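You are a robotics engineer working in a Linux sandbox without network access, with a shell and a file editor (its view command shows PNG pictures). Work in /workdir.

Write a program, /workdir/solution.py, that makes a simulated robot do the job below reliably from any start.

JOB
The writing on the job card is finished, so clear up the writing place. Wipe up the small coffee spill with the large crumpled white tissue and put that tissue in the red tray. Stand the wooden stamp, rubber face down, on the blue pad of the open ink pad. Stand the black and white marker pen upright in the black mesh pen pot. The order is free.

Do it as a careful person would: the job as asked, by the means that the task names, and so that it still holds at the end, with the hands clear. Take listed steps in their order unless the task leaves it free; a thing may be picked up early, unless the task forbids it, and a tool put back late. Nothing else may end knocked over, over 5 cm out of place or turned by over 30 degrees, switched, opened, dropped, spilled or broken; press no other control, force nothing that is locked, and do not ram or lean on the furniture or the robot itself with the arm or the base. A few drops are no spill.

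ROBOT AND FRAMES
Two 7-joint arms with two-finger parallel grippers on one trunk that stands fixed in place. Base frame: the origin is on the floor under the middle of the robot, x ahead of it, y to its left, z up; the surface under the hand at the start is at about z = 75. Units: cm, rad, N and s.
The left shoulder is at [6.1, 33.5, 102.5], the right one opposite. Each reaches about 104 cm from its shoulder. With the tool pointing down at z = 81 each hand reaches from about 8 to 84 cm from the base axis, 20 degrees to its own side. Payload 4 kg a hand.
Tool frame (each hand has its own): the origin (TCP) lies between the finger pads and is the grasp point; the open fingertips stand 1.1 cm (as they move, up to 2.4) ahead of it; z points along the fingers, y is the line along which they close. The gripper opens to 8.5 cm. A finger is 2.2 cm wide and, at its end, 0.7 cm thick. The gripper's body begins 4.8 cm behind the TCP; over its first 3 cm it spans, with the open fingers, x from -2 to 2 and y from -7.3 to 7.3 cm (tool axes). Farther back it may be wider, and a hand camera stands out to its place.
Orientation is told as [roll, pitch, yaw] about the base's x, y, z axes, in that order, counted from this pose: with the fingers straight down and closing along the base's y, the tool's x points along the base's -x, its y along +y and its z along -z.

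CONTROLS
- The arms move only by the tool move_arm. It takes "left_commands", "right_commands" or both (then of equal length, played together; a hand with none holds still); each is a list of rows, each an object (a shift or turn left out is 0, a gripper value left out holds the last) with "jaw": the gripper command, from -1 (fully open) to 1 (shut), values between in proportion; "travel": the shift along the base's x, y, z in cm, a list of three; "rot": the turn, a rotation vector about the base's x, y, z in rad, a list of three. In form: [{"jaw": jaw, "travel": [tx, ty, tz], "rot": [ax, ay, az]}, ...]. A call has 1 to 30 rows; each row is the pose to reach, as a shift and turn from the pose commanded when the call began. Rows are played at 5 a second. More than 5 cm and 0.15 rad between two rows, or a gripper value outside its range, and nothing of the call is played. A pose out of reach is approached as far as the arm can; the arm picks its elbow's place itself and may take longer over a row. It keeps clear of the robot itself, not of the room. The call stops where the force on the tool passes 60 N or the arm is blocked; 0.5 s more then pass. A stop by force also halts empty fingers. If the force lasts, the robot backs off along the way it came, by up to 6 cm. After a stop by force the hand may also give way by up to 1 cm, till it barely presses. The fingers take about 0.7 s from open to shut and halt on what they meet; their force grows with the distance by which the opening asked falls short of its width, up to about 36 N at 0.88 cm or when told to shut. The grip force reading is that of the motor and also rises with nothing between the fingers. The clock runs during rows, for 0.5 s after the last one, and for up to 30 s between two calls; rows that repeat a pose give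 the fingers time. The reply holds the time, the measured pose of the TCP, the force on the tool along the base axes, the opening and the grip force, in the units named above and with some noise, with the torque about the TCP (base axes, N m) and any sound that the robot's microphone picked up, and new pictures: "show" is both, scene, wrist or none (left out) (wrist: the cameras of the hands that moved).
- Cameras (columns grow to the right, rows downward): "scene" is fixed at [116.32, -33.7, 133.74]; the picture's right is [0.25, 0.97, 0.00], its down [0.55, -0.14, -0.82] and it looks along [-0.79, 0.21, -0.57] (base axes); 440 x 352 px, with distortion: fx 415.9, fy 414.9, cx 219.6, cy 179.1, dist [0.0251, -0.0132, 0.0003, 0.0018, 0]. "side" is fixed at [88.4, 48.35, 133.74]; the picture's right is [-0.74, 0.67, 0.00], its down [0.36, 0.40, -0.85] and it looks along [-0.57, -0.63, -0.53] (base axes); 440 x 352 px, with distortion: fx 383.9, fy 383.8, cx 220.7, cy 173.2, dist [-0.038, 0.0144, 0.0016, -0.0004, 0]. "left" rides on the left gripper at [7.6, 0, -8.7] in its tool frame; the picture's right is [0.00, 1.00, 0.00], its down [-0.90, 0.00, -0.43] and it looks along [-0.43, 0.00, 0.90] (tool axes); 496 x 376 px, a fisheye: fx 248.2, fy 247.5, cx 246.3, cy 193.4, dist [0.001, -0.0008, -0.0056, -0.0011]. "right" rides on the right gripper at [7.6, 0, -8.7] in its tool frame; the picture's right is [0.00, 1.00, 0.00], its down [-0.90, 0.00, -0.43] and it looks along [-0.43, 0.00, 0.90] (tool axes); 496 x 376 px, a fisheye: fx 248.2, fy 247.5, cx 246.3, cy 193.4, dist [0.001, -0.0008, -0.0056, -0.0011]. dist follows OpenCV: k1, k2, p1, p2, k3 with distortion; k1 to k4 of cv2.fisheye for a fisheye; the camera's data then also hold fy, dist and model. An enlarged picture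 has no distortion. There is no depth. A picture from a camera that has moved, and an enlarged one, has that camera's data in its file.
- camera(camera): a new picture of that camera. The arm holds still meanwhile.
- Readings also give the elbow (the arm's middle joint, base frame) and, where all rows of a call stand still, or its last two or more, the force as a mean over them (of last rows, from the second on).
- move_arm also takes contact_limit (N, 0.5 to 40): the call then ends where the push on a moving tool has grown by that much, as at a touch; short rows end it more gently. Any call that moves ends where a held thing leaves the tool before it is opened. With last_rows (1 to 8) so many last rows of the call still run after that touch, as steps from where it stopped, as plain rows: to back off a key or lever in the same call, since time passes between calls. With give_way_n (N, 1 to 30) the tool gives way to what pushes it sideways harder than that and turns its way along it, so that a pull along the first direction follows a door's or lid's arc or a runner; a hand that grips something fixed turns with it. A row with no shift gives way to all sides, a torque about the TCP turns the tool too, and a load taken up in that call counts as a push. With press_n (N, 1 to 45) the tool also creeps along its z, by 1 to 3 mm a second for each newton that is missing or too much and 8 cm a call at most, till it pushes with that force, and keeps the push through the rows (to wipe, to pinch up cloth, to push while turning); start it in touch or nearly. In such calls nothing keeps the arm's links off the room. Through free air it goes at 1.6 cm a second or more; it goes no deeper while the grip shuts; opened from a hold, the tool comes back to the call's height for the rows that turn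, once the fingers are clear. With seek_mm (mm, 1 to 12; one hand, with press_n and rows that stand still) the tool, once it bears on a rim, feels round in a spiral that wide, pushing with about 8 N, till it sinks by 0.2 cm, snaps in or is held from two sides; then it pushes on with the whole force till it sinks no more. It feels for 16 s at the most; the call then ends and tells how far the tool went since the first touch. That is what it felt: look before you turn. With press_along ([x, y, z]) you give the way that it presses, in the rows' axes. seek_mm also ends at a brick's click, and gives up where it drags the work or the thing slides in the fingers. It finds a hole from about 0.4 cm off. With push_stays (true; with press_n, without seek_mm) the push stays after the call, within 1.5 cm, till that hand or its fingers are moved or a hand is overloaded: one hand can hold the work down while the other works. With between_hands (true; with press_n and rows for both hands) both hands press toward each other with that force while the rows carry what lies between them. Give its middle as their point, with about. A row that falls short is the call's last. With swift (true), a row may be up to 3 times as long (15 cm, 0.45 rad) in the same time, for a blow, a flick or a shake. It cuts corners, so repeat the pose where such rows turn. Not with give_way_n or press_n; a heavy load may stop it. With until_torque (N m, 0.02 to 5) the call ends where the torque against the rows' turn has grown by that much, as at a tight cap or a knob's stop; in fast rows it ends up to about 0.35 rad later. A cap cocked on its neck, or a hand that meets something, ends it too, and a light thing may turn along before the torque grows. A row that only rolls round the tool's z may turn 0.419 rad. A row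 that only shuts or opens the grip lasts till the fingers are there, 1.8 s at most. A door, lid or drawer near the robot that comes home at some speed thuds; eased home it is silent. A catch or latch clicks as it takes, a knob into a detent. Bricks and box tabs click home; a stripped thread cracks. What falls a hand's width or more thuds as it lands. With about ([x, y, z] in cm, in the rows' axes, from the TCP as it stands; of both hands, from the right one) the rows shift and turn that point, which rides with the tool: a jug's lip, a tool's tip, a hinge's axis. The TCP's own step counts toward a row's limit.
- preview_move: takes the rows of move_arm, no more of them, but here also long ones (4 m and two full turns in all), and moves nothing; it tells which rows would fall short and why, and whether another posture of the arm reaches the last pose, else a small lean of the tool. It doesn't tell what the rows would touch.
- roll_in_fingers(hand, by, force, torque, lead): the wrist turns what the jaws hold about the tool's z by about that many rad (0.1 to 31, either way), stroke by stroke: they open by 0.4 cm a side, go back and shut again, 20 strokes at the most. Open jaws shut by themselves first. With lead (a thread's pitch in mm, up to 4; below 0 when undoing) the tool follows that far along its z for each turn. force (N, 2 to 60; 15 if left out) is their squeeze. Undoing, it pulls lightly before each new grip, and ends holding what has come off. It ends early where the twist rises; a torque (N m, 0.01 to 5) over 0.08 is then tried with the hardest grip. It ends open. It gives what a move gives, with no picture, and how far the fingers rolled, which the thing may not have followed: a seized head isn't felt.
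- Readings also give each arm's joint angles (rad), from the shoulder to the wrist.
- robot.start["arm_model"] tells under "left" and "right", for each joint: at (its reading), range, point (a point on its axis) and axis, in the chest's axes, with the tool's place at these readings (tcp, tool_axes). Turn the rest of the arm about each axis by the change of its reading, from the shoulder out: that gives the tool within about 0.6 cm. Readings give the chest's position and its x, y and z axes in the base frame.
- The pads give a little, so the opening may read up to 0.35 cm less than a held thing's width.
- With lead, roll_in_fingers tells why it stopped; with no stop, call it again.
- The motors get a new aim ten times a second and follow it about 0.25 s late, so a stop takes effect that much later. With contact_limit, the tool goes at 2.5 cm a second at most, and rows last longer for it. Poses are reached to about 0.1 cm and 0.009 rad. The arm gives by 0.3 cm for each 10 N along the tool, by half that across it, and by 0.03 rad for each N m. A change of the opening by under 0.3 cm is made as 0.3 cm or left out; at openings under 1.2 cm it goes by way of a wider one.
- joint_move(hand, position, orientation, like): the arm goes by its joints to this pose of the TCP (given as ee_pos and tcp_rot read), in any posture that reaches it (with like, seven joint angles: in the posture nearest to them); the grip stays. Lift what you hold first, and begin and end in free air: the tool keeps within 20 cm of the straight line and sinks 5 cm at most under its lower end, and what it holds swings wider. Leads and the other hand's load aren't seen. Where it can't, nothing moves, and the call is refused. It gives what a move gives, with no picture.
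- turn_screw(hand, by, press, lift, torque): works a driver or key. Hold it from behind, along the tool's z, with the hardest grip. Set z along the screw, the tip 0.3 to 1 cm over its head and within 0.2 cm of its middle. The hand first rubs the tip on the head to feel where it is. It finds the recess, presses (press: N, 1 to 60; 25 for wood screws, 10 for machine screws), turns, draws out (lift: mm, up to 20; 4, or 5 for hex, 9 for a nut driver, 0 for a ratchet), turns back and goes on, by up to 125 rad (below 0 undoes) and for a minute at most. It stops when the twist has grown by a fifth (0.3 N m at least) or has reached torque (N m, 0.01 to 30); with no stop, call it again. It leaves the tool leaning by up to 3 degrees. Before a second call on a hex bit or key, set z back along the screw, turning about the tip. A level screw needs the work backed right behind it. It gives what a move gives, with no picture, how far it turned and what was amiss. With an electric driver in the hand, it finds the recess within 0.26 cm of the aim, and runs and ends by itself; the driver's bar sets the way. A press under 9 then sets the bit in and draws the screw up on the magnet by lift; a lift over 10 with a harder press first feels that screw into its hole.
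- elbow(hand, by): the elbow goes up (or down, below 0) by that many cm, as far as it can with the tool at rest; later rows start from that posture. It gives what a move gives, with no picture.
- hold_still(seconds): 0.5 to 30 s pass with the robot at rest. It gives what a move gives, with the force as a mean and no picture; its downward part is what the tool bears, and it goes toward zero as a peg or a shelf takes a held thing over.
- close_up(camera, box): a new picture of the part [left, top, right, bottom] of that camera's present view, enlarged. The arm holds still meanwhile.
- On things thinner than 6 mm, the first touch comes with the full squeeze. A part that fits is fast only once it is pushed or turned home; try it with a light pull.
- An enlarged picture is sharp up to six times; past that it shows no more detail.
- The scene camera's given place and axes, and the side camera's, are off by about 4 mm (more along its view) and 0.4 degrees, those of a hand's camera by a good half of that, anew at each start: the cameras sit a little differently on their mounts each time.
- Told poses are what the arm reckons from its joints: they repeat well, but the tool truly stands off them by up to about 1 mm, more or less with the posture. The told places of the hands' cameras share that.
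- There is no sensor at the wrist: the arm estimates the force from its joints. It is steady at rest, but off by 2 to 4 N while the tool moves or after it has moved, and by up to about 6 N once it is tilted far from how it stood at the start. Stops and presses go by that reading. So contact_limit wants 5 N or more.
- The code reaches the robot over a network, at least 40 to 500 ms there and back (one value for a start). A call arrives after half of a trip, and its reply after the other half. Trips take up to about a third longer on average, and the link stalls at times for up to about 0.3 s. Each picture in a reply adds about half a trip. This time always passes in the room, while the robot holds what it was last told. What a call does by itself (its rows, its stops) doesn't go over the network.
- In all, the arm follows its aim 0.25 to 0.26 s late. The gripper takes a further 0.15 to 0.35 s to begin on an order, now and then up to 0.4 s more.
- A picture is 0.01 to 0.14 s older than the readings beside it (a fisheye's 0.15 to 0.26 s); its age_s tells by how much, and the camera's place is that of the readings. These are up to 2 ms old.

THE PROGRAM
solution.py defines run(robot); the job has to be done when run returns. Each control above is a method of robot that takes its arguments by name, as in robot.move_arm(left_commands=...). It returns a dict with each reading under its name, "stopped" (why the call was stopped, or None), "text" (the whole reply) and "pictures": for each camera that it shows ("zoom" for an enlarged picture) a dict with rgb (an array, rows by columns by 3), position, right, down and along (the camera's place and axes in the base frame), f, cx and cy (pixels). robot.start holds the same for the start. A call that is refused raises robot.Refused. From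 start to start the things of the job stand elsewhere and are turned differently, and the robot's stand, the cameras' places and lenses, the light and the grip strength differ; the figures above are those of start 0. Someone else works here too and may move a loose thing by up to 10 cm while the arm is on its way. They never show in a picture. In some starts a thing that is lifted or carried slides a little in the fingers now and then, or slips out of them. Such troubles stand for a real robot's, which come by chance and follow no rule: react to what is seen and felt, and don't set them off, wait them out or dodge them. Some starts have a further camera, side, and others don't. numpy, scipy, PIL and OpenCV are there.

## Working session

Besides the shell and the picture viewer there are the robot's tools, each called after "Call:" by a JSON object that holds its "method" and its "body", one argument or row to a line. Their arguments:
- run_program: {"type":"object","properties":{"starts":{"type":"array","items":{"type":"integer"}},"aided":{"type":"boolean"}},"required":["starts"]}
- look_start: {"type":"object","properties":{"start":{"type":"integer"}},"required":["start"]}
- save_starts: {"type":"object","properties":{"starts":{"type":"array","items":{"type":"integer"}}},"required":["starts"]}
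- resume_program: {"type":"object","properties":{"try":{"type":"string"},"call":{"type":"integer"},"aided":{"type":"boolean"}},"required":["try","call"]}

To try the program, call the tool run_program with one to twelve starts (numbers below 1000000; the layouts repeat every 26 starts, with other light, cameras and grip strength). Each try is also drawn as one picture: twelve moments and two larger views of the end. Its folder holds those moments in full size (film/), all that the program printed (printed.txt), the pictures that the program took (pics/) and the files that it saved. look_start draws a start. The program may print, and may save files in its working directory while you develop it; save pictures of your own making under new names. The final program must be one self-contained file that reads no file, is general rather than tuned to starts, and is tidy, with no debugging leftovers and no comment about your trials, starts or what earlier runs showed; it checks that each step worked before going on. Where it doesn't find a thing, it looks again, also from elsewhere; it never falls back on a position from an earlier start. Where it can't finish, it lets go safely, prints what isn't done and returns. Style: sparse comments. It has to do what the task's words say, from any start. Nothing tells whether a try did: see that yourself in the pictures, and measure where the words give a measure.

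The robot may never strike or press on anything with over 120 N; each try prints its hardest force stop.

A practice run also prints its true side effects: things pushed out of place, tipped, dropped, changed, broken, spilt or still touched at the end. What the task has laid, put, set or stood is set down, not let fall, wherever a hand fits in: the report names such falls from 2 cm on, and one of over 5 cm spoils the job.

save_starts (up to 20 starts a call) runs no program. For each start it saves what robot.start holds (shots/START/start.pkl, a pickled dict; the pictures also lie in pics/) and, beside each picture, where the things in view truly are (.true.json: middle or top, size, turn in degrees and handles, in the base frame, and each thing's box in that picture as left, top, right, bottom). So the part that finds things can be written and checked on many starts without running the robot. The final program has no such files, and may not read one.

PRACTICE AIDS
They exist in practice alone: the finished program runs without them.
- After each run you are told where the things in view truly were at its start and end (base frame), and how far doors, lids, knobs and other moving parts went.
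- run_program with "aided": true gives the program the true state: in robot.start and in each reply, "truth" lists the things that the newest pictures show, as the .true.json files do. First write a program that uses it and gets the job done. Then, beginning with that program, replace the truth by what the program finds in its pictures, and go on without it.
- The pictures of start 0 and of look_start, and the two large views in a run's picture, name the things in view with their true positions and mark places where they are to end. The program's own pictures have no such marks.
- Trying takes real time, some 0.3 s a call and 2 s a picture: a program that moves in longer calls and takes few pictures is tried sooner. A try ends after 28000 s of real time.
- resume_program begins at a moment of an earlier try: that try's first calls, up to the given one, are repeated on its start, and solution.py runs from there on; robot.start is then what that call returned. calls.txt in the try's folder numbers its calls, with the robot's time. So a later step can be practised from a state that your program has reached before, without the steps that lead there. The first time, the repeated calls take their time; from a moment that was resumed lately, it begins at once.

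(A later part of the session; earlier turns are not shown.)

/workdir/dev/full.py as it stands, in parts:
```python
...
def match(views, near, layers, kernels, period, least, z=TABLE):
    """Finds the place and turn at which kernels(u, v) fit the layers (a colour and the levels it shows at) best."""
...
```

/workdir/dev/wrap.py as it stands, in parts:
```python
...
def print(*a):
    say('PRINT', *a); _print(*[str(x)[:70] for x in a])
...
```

Call:
{"method": "run_program", "body": {
  "starts": [52,55,58,61,64,67,70,73],
  "aided": true
}}

```text
start 52: the program ran to its end; ended at 145 s after 56 calls; force stops 0; side effects: none; picture: runs/047_start52/film.png
truly, at the start (base frame, cm): large crumpled tissue middle [60.1, 3.2, 76.3], its own corners [[65.7, 2.7, 77.1], [62.2, 1.9, 75.4], [55.2, 4.5, 75.0], [54.9, 4.6, 77.1]], 29% lying open; reject tray top [64.0, -39.2, 75.4], turned 0.0 degrees; rubber stamp middle [37.5, 11.5, 78.9], turned 76.0 degrees; ink pad top [50.3, -18.5, 76.4], turned 100.0 degrees; marker pen middle [50.0, 11.0, 75.9], turned 90.0 degrees; pen pot top [49.4, -41.0, 75.4], turned 133.0 degrees; pen pot middle [49.4, -41.0, 79.9], turned 133.0 degrees; packing carton right flap middle [67.3, -56.3, 86.3], turned to 5.0 degrees (shut -90.0, open 60.0); red reject tray middle [64.0, -39.2, 76.4], turned 0.0 degrees; white tub lid middle [80.0, -35.0, 82.9], turned 90.0 degrees; packing carton back flap middle [57.5, -70.5, 86.8], turned to 4.0 degrees (shut -90.0, open 60.0); white parts tub middle [80.0, -35.0, 79.0], turned 90.0 degrees; job card middle [50.0, 11.0, 75.0], turned -94.0 degrees; ink pad middle [46.7, -19.1, 75.8], turned 100.0 degrees; flask cup middle [79.0, 25.0, 98.2], turned 90.0 degrees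; packing carton front flap middle [78.7, -69.4, 86.7], turned to 6.0 degrees (shut -90.0, open 60.0)
truly, at the end (base frame, cm): large crumpled tissue middle [60.1, 3.2, 76.3], its own corners [[65.7, 2.7, 77.1], [62.2, 1.9, 75.4], [55.2, 4.5, 75.0], [54.9, 4.6, 77.1]], 29% lying open; reject tray top [64.0, -39.2, 75.4], turned 0.0 degrees; rubber stamp middle [50.2, -18.5, 80.3], turned 101.0 degrees; ink pad top [50.3, -18.5, 76.4], turned 100.0 degrees; marker pen middle [49.4, -41.6, 82.1], turned -93.0 degrees; pen pot top [49.4, -41.0, 75.4], turned 133.0 degrees; packing carton right flap middle [67.3, -56.3, 86.3], turned to 5.0 degrees (shut -90.0, open 60.0); red reject tray middle [64.0, -39.2, 76.4], turned 0.0 degrees; pen pot middle [49.4, -41.0, 79.9], turned 133.0 degrees; white tub lid middle [80.0, -35.0, 82.9], turned 90.0 degrees; white parts tub middle [80.0, -35.0, 79.0], turned 90.0 degrees; packing carton back flap middle [57.5, -70.5, 86.8], turned to 4.0 degrees (shut -90.0, open 60.0); packing carton front flap middle [78.7, -69.4, 86.7], turned to 6.0 degrees (shut -90.0, open 60.0); ink pad middle [46.7, -19.1, 75.8], turned 100.0 degrees; packing carton middle [68.0, -70.0, 78.1], turned 93.0 degrees; clear clip base middle [64.0, 55.1, 75.6], turned 78.0 degrees
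truly, parts that move: packing carton right flap turns from -90 (shut) to 60 (open) degrees: 5 at the start, 5 to 5 on the way, 5 at the end; packing carton back flap turns from -90 (shut) to 60 (open) degrees: 4 at the start, 4 to 4 on the way, 4 at the end; packing carton front flap turns from -90 (shut) to 60 (open) degrees: 6 at the start, 6 to 6 on the way, 6 at the end; packing carton left flap turns from -90 (shut) to 60 (open) degrees: 7 at the start, 7 to 7 on the way, 7 at the end
Setback: the held thing left the tool
Not done: the spill is not wiped up

start 55: the program ran to its end; ended at 155 s after 68 calls; force stops 0; side effects: stamp was dropped, not set down; rubber stamp was let fall 6 cm into its place; picture: runs/047_start55/film.png
truly, at the start (base frame, cm): large crumpled tissue middle [60.1, 3.2, 76.3], its own corners [[65.7, 2.7, 77.1], [62.2, 1.9, 75.4], [55.2, 4.5, 75.0], [54.9, 4.6, 77.1]], 29% lying open; reject tray top [59.7, -41.5, 75.4], turned 77.0 degrees; rubber stamp middle [38.2, -8.0, 78.9], turned -43.0 degrees; ink pad top [36.2, -25.0, 76.4], turned -88.0 degrees; marker pen middle [50.0, 11.0, 75.9], turned 90.0 degrees; pen pot top [43.2, -44.5, 75.4], turned -154.0 degrees; job card middle [50.0, 11.0, 75.0], turned -94.0 degrees; pen pot middle [43.2, -44.5, 79.9], turned -154.0 degrees; ink pad middle [39.8, -24.9, 75.8], turned -88.0 degrees; red reject tray middle [59.7, -41.5, 76.4], turned 77.0 degrees; packing carton right flap middle [67.3, -56.3, 86.3], turned to 5.0 degrees (shut -90.0, open 60.0); white tub lid middle [80.0, -35.0, 82.9], turned 90.0 degrees; mug middle [74.0, 11.0, 79.7], turned -130.0 degrees
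truly, at the end (base frame, cm): large crumpled tissue middle [60.1, 3.2, 76.3], its own corners [[65.7, 2.7, 77.1], [62.2, 1.9, 75.4], [55.2, 4.5, 75.0], [54.9, 4.6, 77.1]], 29% lying open; reject tray top [59.7, -41.5, 75.4], turned 77.0 degrees; rubber stamp middle [37.2, -23.2, 80.3], turned 101.0 degrees; ink pad top [37.3, -24.0, 76.4], turned -80.0 degrees; marker pen middle [43.2, -45.2, 82.1], turned -92.0 degrees; pen pot top [43.2, -44.5, 75.4], turned -154.0 degrees; packing carton right flap middle [67.3, -56.3, 86.3], turned to 5.0 degrees (shut -90.0, open 60.0); pen pot middle [43.2, -44.5, 79.9], turned -154.0 degrees; red reject tray middle [59.7, -41.5, 76.4], turned 77.0 degrees; packing carton back flap middle [57.5, -70.5, 86.8], turned to 4.0 degrees (shut -90.0, open 60.0); white tub lid middle [80.0, -35.0, 82.9], turned 90.0 degrees; white parts tub middle [80.0, -35.0, 79.0], turned 90.0 degrees; packing carton front flap middle [78.7, -69.4, 86.7], turned to 6.0 degrees (shut -90.0, open 60.0); ink pad middle [40.8, -23.4, 75.8], turned -80.0 degrees; packing carton middle [68.0, -70.0, 78.1], turned 93.0 degrees; packing carton left flap middle [68.8, -83.8, 86.3], turned to 7.0 degrees (shut -90.0, open 60.0)
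truly, parts that move: packing carton right flap turns from -90 (shut) to 60 (open) degrees: 5 at the start, 5 to 5 on the way, 5 at the end; packing carton back flap turns from -90 (shut) to 60 (open) degrees: 4 at the start, 4 to 4 on the way, 4 at the end; packing carton front flap turns from -90 (shut) to 60 (open) degrees: 6 at the start, 6 to 6 on the way, 6 at the end; packing carton left flap turns from -90 (shut) to 60 (open) degrees: 7 at the start, 7 to 7 on the way, 7 at the end
Setback: the held thing left the tool
Not done: the spill is not wiped up

start 58: the program ran to its end; ended at 252 s after 103 calls; force stops 0; side effects: none; picture: runs/047_start58/film.png
truly, at the start (base frame, cm): large crumpled tissue middle [50.1, 3.1, 76.3], its own corners [[55.7, 2.7, 77.1], [52.2, 1.9, 75.4], [45.2, 4.5, 75.0], [44.9, 4.5, 77.1]], 29% lying open; reject tray top [54.1, -36.7, 75.4], turned 31.0 degrees; rubber stamp middle [28.1, -7.3, 78.9], turned 114.0 degrees; ink pad top [41.0, -14.5, 76.4], turned -36.0 degrees; marker pen middle [40.0, 11.0, 75.9], turned 90.0 degrees; pen pot top [27.8, -44.5, 75.4], turned -18.0 degrees; packing carton right flap middle [57.3, -56.4, 86.3], turned to 5.0 degrees (shut -90.0, open 60.0); flask cup middle [69.0, 25.0, 98.2], turned 90.0 degrees; packing carton back flap middle [47.5, -70.6, 86.8], turned to 4.0 degrees (shut -90.0, open 60.0); mug middle [64.0, 11.0, 79.7], turned -130.0 degrees; red reject tray middle [54.1, -36.7, 76.4], turned 31.0 degrees; pen pot middle [27.8, -44.5, 79.9], turned -18.0 degrees; vacuum flask middle [69.0, 25.0, 87.6], turned 90.0 degrees; white tub lid middle [70.0, -35.0, 82.9], turned 90.0 degrees; packing carton front flap middle [68.7, -69.4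, 86.7], turned to 6.0 degrees (shut -90.0, open 60.0); job card middle [40.0, 11.0, 75.0], turned -94.0 degrees
truly, at the end (base frame, cm): large crumpled tissue middle [50.1, 3.1, 76.3], its own corners [[55.7, 2.7, 77.1], [52.2, 1.9, 75.4], [45.2, 4.5, 75.0], [44.9, 4.5, 77.1]], 29% lying open; reject tray top [54.1, -36.7, 75.4], turned 31.0 degrees; rubber stamp middle [40.9, -14.4, 80.3], turned -36.0 degrees; ink pad top [41.0, -14.5, 76.4], turned -36.0 degrees; marker pen middle [27.8, -45.0, 82.1], turned -104.0 degrees; pen pot top [27.8, -44.5, 75.4], turned -18.0 degrees; packing carton right flap middle [57.3, -56.4, 86.3], turned to 5.0 degrees (shut -90.0, open 60.0); pen pot middle [27.8, -44.5, 79.9], turned -18.0 degrees; packing carton back flap middle [47.5, -70.6, 86.8], turned to 4.0 degrees (shut -90.0, open 60.0); red reject tray middle [54.1, -36.7, 76.4], turned 31.0 degrees; packing carton middle [58.0, -70.0, 78.1], turned 93.0 degrees; packing carton front flap middle [68.7, -69.4, 86.7], turned to 6.0 degrees (shut -90.0, open 60.0); white tub lid middle [70.0, -35.0, 82.9], turned 90.0 degrees; clear clip base middle [54.0, 55.1, 75.6], turned 78.0 degrees; clear clip base middle [54.2, 45.9, 75.6], turned -3.0 degrees; clear clip base middle [55.9, 53.4, 75.7], turned -86.0 degrees
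truly, parts that move: packing carton right flap turns from -90 (shut) to 60 (open) degrees: 5 at the start, 5 to 5 on the way, 5 at the end; packing carton back flap turns from -90 (shut) to 60 (open) degrees: 4 at the start, 4 to 4 on the way, 4 at the end; packing carton front flap turns from -90 (shut) to 60 (open) degrees: 6 at the start, 6 to 6 on the way, 6 at the end
Setback: the held thing left the tool
Setback: stopped in row 10 (right hand): the held thing left the tool; the comm
Setback: the arm fell short of its aim
Setback: stopped in row 3 (right hand): the held thing left the tool; the comma
Not done: the spill is not wiped up

start 61: the program ran to its end; ended at 161 s after 68 calls; force stops 0; side effects: used tissue was laid on the spill, not wiped over it; picture: runs/047_start61/film.png
truly, at the start (base frame, cm): large crumpled tissue middle [60.1, 3.2, 76.3], its own corners [[65.7, 2.7, 77.1], [62.2, 1.9, 75.4], [55.2, 4.5, 75.0], [54.9, 4.6, 77.1]], 29% lying open; reject tray top [78.9, -21.9, 75.4], turned 179.0 degrees; rubber stamp middle [63.1, 12.5, 78.9], turned 119.0 degrees; ink pad top [40.8, -11.7, 76.4], turned -17.0 degrees; marker pen middle [50.0, 11.0, 75.9], turned 90.0 degrees; pen pot top [50.2, -44.2, 75.4], turned -84.0 degrees; pen pot middle [50.2, -44.2, 79.9], turned -84.0 degrees; ink pad middle [41.9, -8.3, 75.8], turned -17.0 degrees; job card middle [50.0, 11.0, 75.0], turned -94.0 degrees; flask cup middle [79.0, 25.0, 98.2], turned 90.0 degrees; packing carton right flap middle [67.3, -56.3, 86.3], turned to 5.0 degrees (shut -90.0, open 60.0); white tub lid middle [80.0, -35.0, 82.9], turned 90.0 degrees; white parts tub middle [80.0, -35.0, 79.0], turned 90.0 degrees; red reject tray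 middle [78.9, -21.9, 76.4], turned 179.0 degrees; vacuum flask middle [79.0, 25.0, 87.6], turned 90.0 degrees; mug middle [74.0, 11.0, 79.7], turned -130.0 degrees
truly, at the end (base frame, cm): large crumpled tissue middle [60.1, 3.3, 76.0], its own corners [[65.5, 2.8, 77.6], [62.7, 2.0, 75.4], [55.2, 4.5, 75.0], [55.1, 4.8, 76.1]], 29% lying open; reject tray top [78.9, -21.9, 75.4], turned 179.0 degrees; rubber stamp middle [40.3, -12.2, 80.3], turned 163.0 degrees; ink pad top [40.2, -12.3, 76.4], turned -16.0 degrees; marker pen middle [50.4, -44.8, 82.1], turned -97.0 degrees; pen pot top [50.2, -44.2, 75.4], turned -84.0 degrees; packing carton right flap middle [67.3, -56.3, 86.3], turned to 5.0 degrees (shut -90.0, open 60.0); pen pot middle [50.2, -44.2, 79.9], turned -84.0 degrees; white tub lid middle [80.0, -35.0, 82.9], turned 90.0 degrees; white parts tub middle [80.0, -35.0, 79.0], turned 90.0 degrees; packing carton back flap middle [57.5, -70.5, 86.8], turned to 4.0 degrees (shut -90.0, open 60.0); packing carton front flap middle [78.7, -69.4, 86.7], turned to 6.0 degrees (shut -90.0, open 60.0); packing carton middle [68.0, -70.0, 78.1], turned 93.0 degrees; red reject tray middle [78.9, -21.9, 76.4], turned 179.0 degrees; packing carton left flap middle [68.8, -83.8, 86.3], turned to 7.0 degrees (shut -90.0, open 60.0); clear clip base middle [64.2, 46.0, 75.6], turned -3.0 degrees
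truly, parts that move: packing carton right flap turns from -90 (shut) to 60 (open) degrees: 5 at the start, 5 to 5 on the way, 5 at the end; packing carton back flap turns from -90 (shut) to 60 (open) degrees: 4 at the start, 4 to 4 on the way, 4 at the end; packing carton front flap turns from -90 (shut) to 60 (open) degrees: 6 at the start, 6 to 6 on the way, 6 at the end; packing carton left flap turns from -90 (shut) to 60 (open) degrees: 7 at the start, 7 to 7 on the way, 7 at the end
Setback: the held thing left the tool
Not done: the spill is not wiped up

start 64: the program ran to its end; ended at 226 s after 94 calls; force stops 0; side effects: none; picture: runs/047_start64/film.png
truly, at the start (base frame, cm): large crumpled tissue middle [60.1, 3.2, 76.3], its own corners [[65.7, 2.7, 77.1], [62.2, 1.9, 75.4], [55.2, 4.5, 75.0], [54.9, 4.6, 77.1]], 29% lying open; reject tray top [66.8, -26.8, 75.4], turned 21.0 degrees; rubber stamp middle [58.5, -8.4, 78.9], turned 10.0 degrees; ink pad top [42.5, -15.2, 76.4], turned 96.0 degrees; marker pen middle [50.0, 11.0, 75.9], turned 90.0 degrees; pen pot top [55.7, -42.5, 75.4], turned 0.0 degrees; job card middle [50.0, 11.0, 75.0], turned -94.0 degrees; pen pot middle [55.7, -42.5, 79.9], turned 0.0 degrees; ink pad middle [38.9, -15.6, 75.8], turned 96.0 degrees; packing carton right flap middle [67.3, -56.3, 86.3], turned to 5.0 degrees (shut -90.0, open 60.0); red reject tray middle [66.8, -26.8, 76.4], turned 21.0 degrees; mug middle [74.0, 11.0, 79.7], turned -130.0 degrees; packing carton back flap middle [57.5, -70.5, 86.8], turned to 4.0 degrees (shut -90.0, open 60.0); flask cup middle [79.0, 25.0, 98.2], turned 90.0 degrees; white tub lid middle [80.0, -35.0, 82.9], turned 90.0 degrees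; vacuum flask middle [79.0, 25.0, 87.6], turned 90.0 degrees
truly, at the end (base frame, cm): large crumpled tissue middle [60.1, 3.2, 76.3], its own corners [[65.7, 2.7, 77.1], [62.2, 1.9, 75.4], [55.2, 4.5, 75.0], [54.9, 4.6, 77.1]], 29% lying open; reject tray top [66.8, -26.8, 75.4], turned 21.0 degrees; rubber stamp middle [42.5, -14.9, 80.3], turned 86.0 degrees; ink pad top [42.5, -15.2, 76.4], turned 96.0 degrees; marker pen middle [56.0, -43.0, 82.1], turned -75.0 degrees; pen pot top [55.7, -42.5, 75.4], turned 0.0 degrees; pen pot middle [55.7, -42.5, 79.9], turned 0.0 degrees; packing carton right flap middle [67.3, -56.3, 86.3], turned to 5.0 degrees (shut -90.0, open 60.0); packing carton back flap middle [57.5, -70.5, 86.8], turned to 4.0 degrees (shut -90.0, open 60.0); ink pad middle [38.9, -15.6, 75.8], turned 96.0 degrees; red reject tray middle [66.8, -26.8, 76.4], turned 21.0 degrees; white tub lid middle [80.0, -35.0, 82.9], turned 90.0 degrees; white parts tub middle [80.0, -35.0, 79.0], turned 90.0 degrees; packing carton middle [68.0, -70.0, 78.1], turned 93.0 degrees; clear clip base middle [64.0, 55.1, 75.6], turned 78.0 degrees; clear clip base middle [64.2, 46.0, 75.6], turned -3.0 degrees
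truly, parts that move: packing carton right flap turns from -90 (shut) to 60 (open) degrees: 5 at the start, 5 to 5 on the way, 5 at the end; packing carton back flap turns from -90 (shut) to 60 (open) degrees: 4 at the start, 4 to 4 on the way, 4 at the end; packing carton front flap turns from -90 (shut) to 60 (open) degrees: 6 at the start, 6 to 6 on the way, 6 at the end; packing carton left flap turns from -90 (shut) to 60 (open) degrees: 7 at the start, 7 to 7 on the way, 7 at the end
Setback: the held thing left the tool
Setback: stopped in row 3 (right hand): the held thing left the tool; the comma
Setback: stopped in row 4 (right hand): the held thing left the tool; the comma
Not done: the spill is not wiped up

start 67: the program ran to its end; ended at 332 s after 139 calls; force stops 0; side effects: stamp tipped; picture: runs/047_start67/film.png
truly, at the start (base frame, cm): large crumpled tissue middle [55.1, 3.1, 76.3], its own corners [[60.7, 2.7, 77.1], [57.2, 1.9, 75.4], [50.2, 4.5, 75.0], [49.9, 4.5, 77.1]], 29% lying open; reject tray top [61.4, -29.8, 75.4], turned -49.0 degrees; rubber stamp middle [30.1, -23.8, 78.9], turned -126.0 degrees; ink pad top [33.4, -8.3, 76.4], turned 14.0 degrees; marker pen middle [45.0, 11.0, 75.9], turned 90.0 degrees; pen pot top [56.7, -50.2, 75.4], turned 98.0 degrees; pen pot middle [56.7, -50.2, 79.9], turned 98.0 degrees; packing carton right flap middle [62.3, -56.4, 86.3], turned to 5.0 degrees (shut -90.0, open 60.0); red reject tray middle [61.4, -29.8, 76.4], turned -49.0 degrees; white tub lid middle [75.0, -35.0, 82.9], turned 90.0 degrees; job card middle [45.0, 11.0, 75.0], turned -94.0 degrees; packing carton back flap middle [52.5, -70.6, 86.8], turned to 4.0 degrees (shut -90.0, open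 60.0); flask cup middle [74.0, 25.0, 98.2], turned 90.0 degrees; white parts tub middle [75.0, -35.0, 79.0], turned 90.0 degrees; ink pad middle [32.6, -4.8, 75.8], turned 14.0 degrees; mug middle [69.0, 11.0, 79.7], turned -130.0 degrees
truly, at the end (base frame, cm): large crumpled tissue middle [55.1, 3.1, 76.3], its own corners [[60.7, 2.7, 77.1], [57.2, 1.9, 75.4], [50.2, 4.5, 75.0], [49.9, 4.5, 77.1]], 29% lying open; reject tray top [61.4, -29.8, 75.4], turned -49.0 degrees; rubber stamp middle [43.6, -13.2, 77.3], turned -2.0 degrees; ink pad top [33.4, -8.3, 76.4], turned 14.0 degrees; marker pen middle [56.6, -51.0, 82.1], turned -90.0 degrees; pen pot top [56.7, -50.2, 75.4], turned 98.0 degrees; packing carton right flap middle [62.3, -56.4, 86.3], turned to 5.0 degrees (shut -90.0, open 60.0); pen pot middle [56.7, -50.2, 79.9], turned 98.0 degrees; packing carton back flap middle [52.5, -70.6, 86.8], turned to 4.0 degrees (shut -90.0, open 60.0); red reject tray middle [61.4, -29.8, 76.4], turned -49.0 degrees; white tub lid middle [75.0, -35.0, 82.9], turned 90.0 degrees; packing carton middle [63.0, -70.0, 78.1], turned 93.0 degrees; packing carton front flap middle [73.7, -69.4, 86.7], turned to 6.0 degrees (shut -90.0, open 60.0); white parts tub middle [75.0, -35.0, 79.0], turned 90.0 degrees; clear clip base middle [59.0, 55.1, 75.6], turned 78.0 degrees; clear clip base middle [59.2, 45.9, 75.6], turned -3.0 degrees
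truly, parts that move: packing carton right flap turns from -90 (shut) to 60 (open) degrees: 5 at the start, 5 to 5 on the way, 5 at the end; packing carton back flap turns from -90 (shut) to 60 (open) degrees: 4 at the start, 4 to 4 on the way, 4 at the end; packing carton front flap turns from -90 (shut) to 60 (open) degrees: 6 at the start, 6 to 6 on the way, 6 at the end; packing carton left flap turns from -90 (shut) to 60 (open) degrees: 7 at the start, 7 to 7 on the way, 7 at the end
Setback: the held thing left the tool
Setback: a move was refused: row 16 steps farther than a row can; nothing moved
Setback: the arm fell short of its aim
Setback: a move was refused: row 3 steps farther than a row can; nothing moved
Setback: the arm fell short of its aim
Setback: the arm fell short of its aim
Setback: a move was refused: row 4 steps farther than a row can; nothing moved
Setback: the arm fell short of its aim
Setback: the arm fell short of its aim
Setback: a move was refused: row 3 steps farther than a row can; nothing moved
Setback: the arm fell short of its aim
Not done: the stamp is not on the ink pad; the spill is not wiped up

start 70: the program ran to its end; ended at 134 s after 54 calls; force stops 0; side effects: none; picture: runs/047_start70/film.png
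truly, at the start (base frame, cm): large crumpled tissue middle [55.1, -1.9, 76.3], its own corners [[60.7, -2.3, 77.1], [57.2, -3.1, 75.4], [50.2, -0.5, 75.0], [49.9, -0.4, 77.1]], 29% lying open; reject tray top [57.1, -28.3, 75.4], turned 69.0 degrees; rubber stamp middle [35.0, 0.5, 78.9], turned -85.0 degrees; ink pad top [38.2, -22.9, 76.4], turned 43.0 degrees; marker pen middle [45.0, 6.0, 75.9], turned 90.0 degrees; pen pot top [39.9, -42.1, 75.4], turned 90.0 degrees; packing carton right flap middle [62.3, -61.3, 86.3], turned to 5.0 degrees (shut -90.0, open 60.0); pen pot middle [39.9, -42.1, 79.9], turned 90.0 degrees; flask cup middle [74.0, 20.0, 98.2], turned 90.0 degrees; white tub lid middle [75.0, -40.0, 82.9], turned 90.0 degrees; packing carton back flap middle [52.5, -75.5, 86.8], turned to 4.0 degrees (shut -90.0, open 60.0); job card middle [45.0, 6.0, 75.0], turned -94.0 degrees; red reject tray middle [57.1, -28.3, 76.4], turned 69.0 degrees; white parts tub middle [75.0, -40.0, 79.0], turned 90.0 degrees; vacuum flask middle [74.0, 20.0, 87.6], turned 90.0 degrees; mug middle [69.0, 6.0, 79.7], turned -130.0 degrees
truly, at the end (base frame, cm): large crumpled tissue middle [55.1, -1.9, 76.3], its own corners [[60.7, -2.3, 77.1], [57.2, -3.1, 75.4], [50.2, -0.5, 75.0], [49.9, -0.4, 77.1]], 29% lying open; reject tray top [57.1, -28.3, 75.4], turned 69.0 degrees; rubber stamp middle [38.2, -22.9, 80.3], turned -138.0 degrees; ink pad top [38.2, -22.9, 76.4], turned 43.0 degrees; marker pen middle [39.7, -42.8, 82.1], turned -108.0 degrees; pen pot top [39.9, -42.1, 75.4], turned 90.0 degrees; packing carton right flap middle [62.3, -61.3, 86.3], turned to 5.0 degrees (shut -90.0, open 60.0); pen pot middle [39.9, -42.1, 79.9], turned 90.0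 degrees; white tub lid middle [75.0, -40.0, 82.9], turned 90.0 degrees; red reject tray middle [57.1, -28.3, 76.4], turned 69.0 degrees; white parts tub middle [75.0, -40.0, 79.0], turned 90.0 degrees; packing carton back flap middle [52.5, -75.5, 86.8], turned to 4.0 degrees (shut -90.0, open 60.0); ink pad middle [35.7, -20.3, 75.8], turned 43.0 degrees; packing carton front flap middle [73.7, -74.4, 86.7], turned to 6.0 degrees (shut -90.0, open 60.0); packing carton middle [63.0, -75.0, 78.1], turned 93.0 degrees; clear clip base middle [59.0, 50.1, 75.6], turned 78.0 degrees
truly, parts that move: packing carton right flap turns from -90 (shut) to 60 (open) degrees: 5 at the start, 5 to 5 on the way, 5 at the end; packing carton back flap turns from -90 (shut) to 60 (open) degrees: 4 at the start, 4 to 4 on the way, 4 at the end; packing carton front flap turns from -90 (shut) to 60 (open) degrees: 6 at the start, 6 to 6 on the way, 6 at the end; clip thumb lever turns from 0 (shut) to 8 (open) degrees: -0 at the start, -0 to -0 on the way, -0 at the end; clip thumb lever turns from 0 (shut) to 8 (open) degrees: -0 at the start, -0 to -0 on the way, -0 at the end; clip thumb lever turns from 0 (shut) to 8 (open) degrees: -0 at the start, -0 to -0 on the way, -0 at the end
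Setback: the held thing left the tool
Not done: the spill is not wiped up

start 73: the program ran to its end; ended at 182 s after 68 calls; force stops 0; side effects: none; picture: runs/047_start73/film.png
truly, at the start (base frame, cm): large crumpled tissue middle [55.1, 8.1, 76.3], its own corners [[60.7, 7.7, 77.1], [57.2, 6.9, 75.4], [50.2, 9.5, 75.0], [49.9, 9.6, 77.1]], 29% lying open; reject tray top [48.8, -3.9, 75.4], turned -6.0 degrees; rubber stamp middle [30.9, -8.1, 78.9], turned 143.0 degrees; ink pad top [34.1, -29.0, 76.4], turned 19.0 degrees; marker pen middle [45.0, 16.0, 75.9], turned 90.0 degrees; pen pot top [45.4, -45.6, 75.4], turned -75.0 degrees; pen pot middle [45.4, -45.6, 79.9], turned -75.0 degrees; ink pad middle [32.9, -25.6, 75.8], turned 19.0 degrees; packing carton right flap middle [62.3, -51.3, 86.3], turned to 5.0 degrees (shut -90.0, open 60.0); job card middle [45.0, 16.0, 75.0], turned -94.0 degrees; red reject tray middle [48.8, -3.9, 76.4], turned -6.0 degrees; white tub lid middle [75.0, -30.0, 82.9], turned 90.0 degrees; flask cup middle [74.0, 30.0, 98.2], turned 90.0 degrees; mug middle [69.0, 16.0, 79.7], turned -130.0 degrees; white parts tub middle [75.0, -30.0, 79.0], turned 90.0 degrees; packing carton back flap middle [52.5, -65.5, 86.8], turned to 4.0 degrees (shut -90.0, open 60.0)
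truly, at the end (base frame, cm): large crumpled tissue middle [55.1, 8.1, 76.3], its own corners [[60.7, 7.7, 77.1], [57.2, 6.9, 75.4], [50.2, 9.5, 75.0], [49.9, 9.6, 77.1]], 29% lying open; reject tray top [48.8, -3.9, 75.4], turned -6.0 degrees; rubber stamp middle [34.8, -29.7, 80.3], turned 24.0 degrees; ink pad top [34.7, -29.6, 76.4], turned 16.0 degrees; marker pen middle [45.2, -46.6, 82.1], turned -91.0 degrees; pen pot top [45.4, -45.6, 75.4], turned -75.0 degrees; packing carton right flap middle [62.3, -51.3, 86.3], turned to 5.0 degrees (shut -90.0, open 60.0); packing carton back flap middle [52.5, -65.5, 86.8], turned to 4.0 degrees (shut -90.0, open 60.0); pen pot middle [45.4, -45.6, 79.9], turned -75.0 degrees; packing carton front flap middle [73.7, -64.4, 86.7], turned to 6.0 degrees (shut -90.0, open 60.0); white tub lid middle [75.0, -30.0, 82.9], turned 90.0 degrees; packing carton middle [63.0, -65.0, 78.1], turned 93.0 degrees; white parts tub middle [75.0, -30.0, 79.0], turned 90.0 degrees; packing carton left flap middle [63.8, -78.8, 86.3], turned to 7.0 degrees (shut -90.0, open 60.0); ink pad middle [33.7, -26.1, 75.8], turned 16.0 degrees; clear clip base middle [59.2, 51.0, 75.6], turned -3.0 degrees
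truly, parts that move: packing carton right flap turns from -90 (shut) to 60 (open) degrees: 5 at the start, 5 to 5 on the way, 5 at the end; packing carton back flap turns from -90 (shut) to 60 (open) degrees: 4 at the start, 4 to 4 on the way, 4 at the end; packing carton front flap turns from -90 (shut) to 60 (open) degrees: 6 at the start, 6 to 6 on the way, 6 at the end; packing carton left flap turns from -90 (shut) to 60 (open) degrees: 7 at the start, 7 to 7 on the way, 7 at the end
Setback: the held thing left the tool
Not done: the spill is not wiped up
```

```bash
cd /workdir/dev && cut -c1-190 ../runs/047_start67/log.txt | grep -v "find \(pad\|pot\|tray\|card\)" | head -50; sed -n '/^class Arm/,/^def /p' p2.py; sed -n '/def travel/,/def choose_hold/p' p3.py
```

```text
[28|6] find stamp (29.6,-24.2,81.4) y55 s0.86   err (-0.5,-0.4) 1d
[28|6] find marker (44.5,10.7,75.9) y90 s0.77   err (-0.5,-0.3) 0d
[28|6] find tissue (54.8,2.7,76.4) y173 s0.90  (10.2,2.4) err (-0.3,-0.4)
[28|6] find spill (62.8,-10.2,75.0) y0 s0.99   
[28|6] CHECK marker_first False {'centre': [45.0, 11.0, 75.9], 'tilt': 0, 'yaw': 90.0}
[28|7] plan 5.3 (30,-24,81)(-15,14) (33,-9,83)(-57,14)
[34|8] find stamp (29.9,-24.1,81.4) y55 s0.86   err (-0.2,-0.3) 1d
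[38|9] find stamp (29.9,-24.1,81.4) y55 s0.86   err (-0.2,-0.3) 1d
[44|12] grip 0 -> 3.12 at (29.87,-24.12,81.55)
[45|14] plan 0.3 (33,-9,83)(-57,14)
[45|15] INJECT drop stamp [36.34, -13.63, 86.93] 0.0 [([43.9, -12.5, 77.3], 107, 8.0)]
[45|15] PRINT Setback: the held thing left the tool
[56|18] find stamp (45.6,-12.1,76.6) y191 s0.76 end  err (1.7,0.4) 3d
[56|18] CHECK stamp_is_on_pad False {'centre': [43.9, -12.5, 77.3], 'tilt': 107, 'yaw': 8.0}
[56|19] plan 2.0 (46,-12,78)(11,45) (34,-8,83)(-165,-64)
[60|20] find stamp (45.9,-12.6,76.6) y187 s0.78 end  err (2.0,-0.1) -1d
[64|21] find stamp (45.9,-12.4,76.6) y189 s0.78 end  err (2.0,0.1) 1d
[70|24] grip 0 -> 3.17 at (46.58,-12.37,77.57)
[71|26] plan 1.5 (34,-8,83)(-165,-64)
[74|28] PRINT Setback: a move was refused: row 16 steps farther than a row can; nothing moved
[82|33] grip 5.67 -> 5.69 at (46.58,-12.31,77.56)
[87|35] find stamp (45.7,-12.7,76.6) y187 s0.79 end  err (1.8,-0.1) 1d
[87|36] plan 1.6 (46,-13,78)(7,45) (34,-8,83)(-165,-64)
[90|37] find stamp (45.8,-12.8,76.6) y185 s0.78 end  err (1.9,-0.2) -1d
[94|38] find stamp (45.8,-12.7,76.6) y185 s0.77 end  err (1.9,-0.1) -1d
[99|41] grip 0 -> 3.17 at (46.54,-12.64,77.60)
[100|43] plan 1.5 (34,-8,83)(-165,-64)
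[110|45] PRINT Setback: the arm fell short of its aim
[121|49] plan 1.5 (34,-8,83)(-165,-64)
[127|51] PRINT Setback: a move was refused: row 3 steps farther than a row can; nothing moved
[128|53] plan 1.5 (34,-8,83)(-165,-64)
[130|54] PRINT Setback: the arm fell short of its aim
[149|60] grip 5.67 -> 5.69 at (46.55,-12.65,77.57)
[154|62] find stamp (45.6,-13.2,76.6) y180 s0.80 end  err (1.8,-0.4) -3d
[154|63] plan 1.4 (46,-13,78)(0,45) (34,-8,83)(-165,-64)
[157|64] find stamp (45.7,-13.1,76.6) y180 s0.78 end  err (1.9,-0.3) -3d
[161|65] find stamp (45.7,-13.0,76.6) y182 s0.77 end  err (1.9,-0.2) -1d
[167|68] grip 0 -> 3.17 at (46.42,-12.95,77.58)
[168|70] plan 1.4 (34,-8,83)(-165,-64)
[178|72] PRINT Setback: the arm fell short of its aim
[188|76] plan 1.4 (34,-8,83)(-165,-64)
[195|78] PRINT Setback: a move was refused: row 4 steps farther than a row can; nothing moved
[196|80] plan 1.4 (34,-8,83)(-165,-64)
[197|81] PRINT Setback: the arm fell short of its aim
[216|87] grip 5.67 -> 5.69 at (46.39,-12.99,77.59)
[221|89] find stamp (45.6,-13.4,76.6) y180 s0.80 end  err (1.9,-0.4) 0d
[221|90] plan 1.4 (46,-13,78)(0,45) (34,-8,83)(-165,-64)
[224|91] find stamp (45.7,-13.3,76.6) y180 s0.78 end  err (2.0,-0.3) 0d
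[228|92] find stamp (45.5,-13.3,76.6) y180 s0.77 end  err (1.8,-0.3) 0d
[233|95] grip 0 -> 3.17 at (46.24,-13.24,77.60)
class Arm:
    def __init__(self, robot, side):
        self.robot, self.side = robot, side
        self._note(robot.start, np.zeros(5), False)
        chest = np.array(robot.start["chest position"])
        model = robot.start["arm_model"][side]
        joints = np.array(model["point"])
        self.shoulder = chest + joints[1]
        self.span = np.linalg.norm(joints[3] - joints[1]) + np.linalg.norm(joints[5] - joints[3])
        self.hand_length = np.linalg.norm(model["tcp"] - joints[5])

    def _note(self, reply, aim, played):
        """Takes in a reply. Rows count from the last aim if the arm got there, else from the reading."""
        roll, pitch, yaw = reply[self.side + "_tcp_rot"]
        self.reply = reply
        self.pose = np.r_[reply[self.side + "_ee_pos"], aim[3] + wrap(yaw - aim[3]), pitch]
        error = self.pose - aim
        there = played and np.linalg.norm(error[:3]) < 0.4 and np.abs([roll, *error[3:]]).max() < 0.015
        self.aim, self.tool = (aim, axes(aim)) if there else (self.pose, turn(yaw, pitch, roll) @ DOWN)

    @property
    def width(self):
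        return self.reply[self.side + "_gripper_width"]

    @property
    def force(self):
        return np.array(self.reply[self.side + "_contact_force"])

    def strain(self, pose):
        """A cost that grows as the elbow or the wrist's roll nears the end of its range."""
        x, y, z = pose[:3] - self.hand_length * axes(pose)[:, 2] - self.shoulder
        stretch = np.sqrt(x * x + y * y + z * z) / self.span
        roll = pose[3] + 2.5 - 0.8 * np.arctan2(y, x)
        excess = np.array([(stretch - 0.92) / 0.015, (stretch - 0.965) / 0.004, (0.45 - stretch) / 0.025, (abs(roll) - 2.3) / 0.15])
        return float((np.maximum(excess, 0) ** 2).sum())

    def _rows(self, path, width=None):
        rows, last = [], np.zeros(3)
        for pose, opening in zip(path, np.broadcast_to(width, len(path))):
            vector = Rotation.from_matrix(axes(pose) @ self.tool.T).as_rotvec()
            other = vector * (1 - 2 * np.pi / max(np.linalg.norm(vector), 1e-6))
            last = min(vector, other, key=lambda v: np.linalg.norm(v - last))
            rows.append({"travel": (pose - self.aim)[:3].tolist(), "rot": last.tolist()})
            if opening is not None:
                rows[-1]["jaw"] = float(np.clip(1 - opening / 4.25, -1, 1))
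        return rows

    def _lead_in(self, pose):
        """Rows that take out a turn that a stopped move has left, where that is too much for one row."""
        vector = Rotation.from_matrix(axes(pose) @ self.tool.T).as_rotvec()
        count = int(np.linalg.norm(vector) / 0.148)
        return [{"rot": (vector * (k + 1) / (count + 1)).tolist()} for k in range(count)]

    def can_reach(self, poses):
        try:
            reply = self.robot.preview_move(**{self.side + "_commands": self._rows(between(self.pose, poses, 30, 0.7))})
        except self.robot.Refused:
            return False
        return "fall short" not in reply["text"]

    def play(self, path, width=None, **options):
        """Plays poses as rows; returns why the arm stopped early, if it did."""
        while path:
            lead = self._lead_in(path[0])
            rows, path = path[:30 - len(lead)], path[30 - len(lead):]
            extra = {key: value for key, value in options.items() if not path or key != "show"}
            try:
                reply = self.robot.move_arm(**{self.side + "_commands": lead + self._rows(rows, width)}, **extra)
            except self.robot.Refused as refusal:
                raise Setback(f"a move was refused: {refusal}") from None
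            self._note(reply, rows[-1], not reply["stopped"])
            if reply["stopped"]:
                return reply["stopped"]
        return None

    def must_play(self, path, width=None, **options):
        stopped = self.play(path, width, **options)
        if stopped:
            raise Setback(stopped)

    def move(self, *poses, stride=4.0, width=None, look=False, **options):
        """A move through free air; with look, returns the hand camera's view at its end."""
        path = between(self.pose, poses, stride, 0.033 * max(stride, 3))
        self.must_play(path + path[-1:] * 2 * look, width, **options, **({"show": "wrist"} if look else {}))
        error = self.pose - poses[-1]
        if np.linalg.norm(error[:3]) > 1.5 or np.abs(error[3:]).max() > 0.12:
            raise OutOfReach("the arm fell short of its aim")
        return self._view(self.reply) if look else None

    def take_posture(self, pose, joints):
        """Goes to a pose in the posture nearest to these joint angles, if it can."""
        try:
            reply = self.robot.joint_move(hand=self.side, position=pose[:3].tolist(), orientation=[0.0, pose[4], pose[3]], like=joints)
        except self.robot.Refused:
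            return False
        self._note(reply, pose, False)
        return True

    def feel(self, goal, stride=0.5, limit=6):
        """Moves toward the goal till something is touched; returns the distance left."""
        for _ in range(3):
            resting = self.force
            stopped = self.play(between(self.pose, [goal], stride, 0.1), contact_limit=limit)
            left = float(np.linalg.norm(self.pose[:3] - goal[:3]))
            if stopped and "force" not in stopped:
                raise Setback(stopped)
            if not stopped or left < 0.3:
                break
            stopped = self.play(between(self.pose, [self.pose + (goal - self.pose) * min(1, 0.5 / left)], 0.17, 0.1), contact_limit=limit)
            if stopped or np.linalg.norm(self.force - resting) > limit:
                break
        return float(np.linalg.norm(self.pose[:3] - goal[:3]))

    def grip(self, width):
        self.play([self.aim] * 5, width)
        if self.reply[self.side + "_gripper_force"] < 5 and abs(self.width - width) > 0.5:
            self.play([self.aim] * 3, width)
        return self.width

    def _view(self, reply):
        return View(reply["pictures"][self.side], self.pose, self.width)
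    def travel(self, goal, width=None):
        """Goes to a pose by the lowest free way and returns the view from there."""
        start = self.arm.pose

        def route(level):
            return [np.r_[pose[:2], max(level, pose[2]), pose[3:]] for pose in (start, goal)]

        def cost(level):
            first, second = route(level)
            return 0.3 * level + sum(self.cost(pose, True) for pose in between(first, [second], 4, 0.25))
        if apart(start, goal) < 3 and np.abs(goal - start)[3:].max() < 0.3:
            way = []
        else:
            way = route(min(np.arange(min(start[2], goal[2]), TABLE + 40, 2.0), key=cost))
        view = self.arm.move(*way, goal, stride=3.0 if self.hold else 4.5, width=width, look=True)
        self.room.carve(view)
        return view

    def rise(self, height, stride=2.0):
        self.arm.move(shifted(self.arm.pose, height * UP), stride=stride)

    def unwind(self):
        """Rises and takes the posture that all moves are planned from."""
        with suppress(OutOfReach):
            self.arm.move(np.r_[self.arm.pose[:2], 110, self.arm.pose[3:]])
        if not self.arm.take_posture(STATIONS[0], ELBOW_OUT):
            self.travel(STATIONS[0])
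            self.arm.take_posture(STATIONS[0], ELBOW_OUT)

    def first_in_reach(self, options):
        """Of options (cost, choice, poses), the cheapest choice whose poses the arm reaches."""
        for cost, choice, poses in sorted(options, key=lambda option: option[0])[:20]:
            if cost < 150 and self.arm.can_reach(poses):
                return choice
        raise OutOfReach("no pose for the next step is in reach")

    def places(self, hold, target):
        """The options for setting a thing down, as poses: to look from, over the target, to let go at."""
        beyond, aside, above = hold.standoff
        options = []
        for awkward, pose in hold.standing(target):
            over = shifted(pose, above * UP)
            standoffs = [shifted(over, turn(pose[3]) @ (beyond, side, 0)) for side in {-aside, aside}]
            cost, standoff = min(((self.cost(way, aside > 0, hold), way) for way in standoffs), key=lambda pair: pair[0])
            poses = [standoff, over, pose]
            options.append((awkward + cost + self.cost(pose, load=hold) + self.arm.strain(over), poses, poses))
        return sorted(options, key=lambda option: option[0])

    def hold_cost(self, hold):
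        tried = sum(apart(hold.pose, pose) < 2.5 and abs(wrap(hold.pose[3] - pose[3])) < 0.5 for pose in self.failed)
        return hold.awkward + 15 * tried + self.cost(hold.pose) + self.arm.strain(shifted(hold.pose, 11 * UP))

    def choose_hold(self, holds, target):
```

```bash
cd /workdir/dev && grep "INJECT\|TRUTH" ../runs/047_start61/log.txt | cut -c1-200; python3 - <<'E'
import glob,re
rows=[]
for d in sorted(glob.glob('/workdir/runs/0[2-4]*')):
    try: L=open(d+'/log.txt').read().split('\n')
    except: continue
    last=None
    for i,l in enumerate(L):
        m=re.match(r'\[(\d+)\|(\d+)\] grip 0 -> ([\d.]+)',l)
        if m: last=(int(m[1]),int(m[2]),float(m[3]))
        m=re.match(r'\[(\d+)\|(\d+)\]   stop: stopped in row (\d+).*left the tool.*?\[([^\]]*)\]',l)
        if m and last: rows.append((d.split('/')[-1],last[2],int(m[2])-last[1],int(m[3]),m[4]))
for r in rows: print(*r)
E
```

```text
[33|15] INJECT drop stamp [56.42, 3.15, 92.5] 0.0 [([52.8, -0.4, 76.6], 89, 136.0)]
025_start52 1.67 1 3 49.56, 5.95, 80.65
025_start52 1.67 1 3 49.32, 5.74, 80.65
025_start58 1.68 1 3 39.96, 6.21, 80.68
025_start62 1.68 3 6 44.75, 6.19, 97.39
025_start62 2.0 3 4 47.99, -0.55, 91.44
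029_start68 3.17 4 4 52.8, 0.0, 90.41
029_start69 1.68 3 1 51.43, -8.01, 81.67
029_start70 3.15 3 3 34.91, 0.62, 89.66
029_start71 1.68 1 3 45.03, 10.89, 80.61
035_start71 3.14 7 14 41.93, -39.97, 113.9
036_start82 3.16 9 11 38.86, -27.09, 98.01
037_start84 1.68 3 4 39.46, 7.96, 90.53
037_start84 1.68 3 1 39.52, 5.42, 81.53
037_start93 1.68 3 7 44.95, 7.35, 98.53
037_start93 1.68 3 18 51.89, -25.81, 98.78
038_start63 1.69 7 6 38.24, -38.57, 94.52
038_start89 1.68 3 16 40.74, -18.05, 98.72
038_start89 2.01 5 8 38.04, -39.28, 93.63
039_start81 1.92 5 10 42.84, -45.2, 92.6
039_start83 1.68 33 3 52.94, -25.08, 78.09
039_start95 2.05 3 4 55.12, -21.56, 90.52
039_start97 1.66 3 6 44.63, -24.83, 98.24
042_start68 3.17 2 16 51.75, 4.98, 88.7
042_start68 3.17 48 15 42.06, -40.02, 114.09
042_start68 1.69 7 14 61.17, -41.49, 90.45
042_start79 3.13 3 11 38.35, -5.04, 92.54
042_start79 3.16 4 5 40.33, 2.12, 92.63
043_start70 0.17 32 1 55.88, -26.97, 78.42
044_start41 1.67 3 5 44.65, 7.5, 92.71
044_start44 1.69 1 3 44.7, 3.24, 80.66
044_start48 1.68 3 6 44.91, 3.03, 96.69
046_start201 3.12 3 10 34.83, -6.2, 98.57
046_start208 1.68 2 1 49.87, 8.24, 80.65
047_start58 3.16 6 10 53.92, -17.72, 112.27
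047_start58 1.68 1 3 40.05, 8.21, 80.66
047_start64 1.67 1 3 50.14, 8.09, 80.68
047_start64 1.67 3 4 50.45, 8.08, 92.05
047_start70 3.15 3 3 34.98, 0.53, 89.66
```

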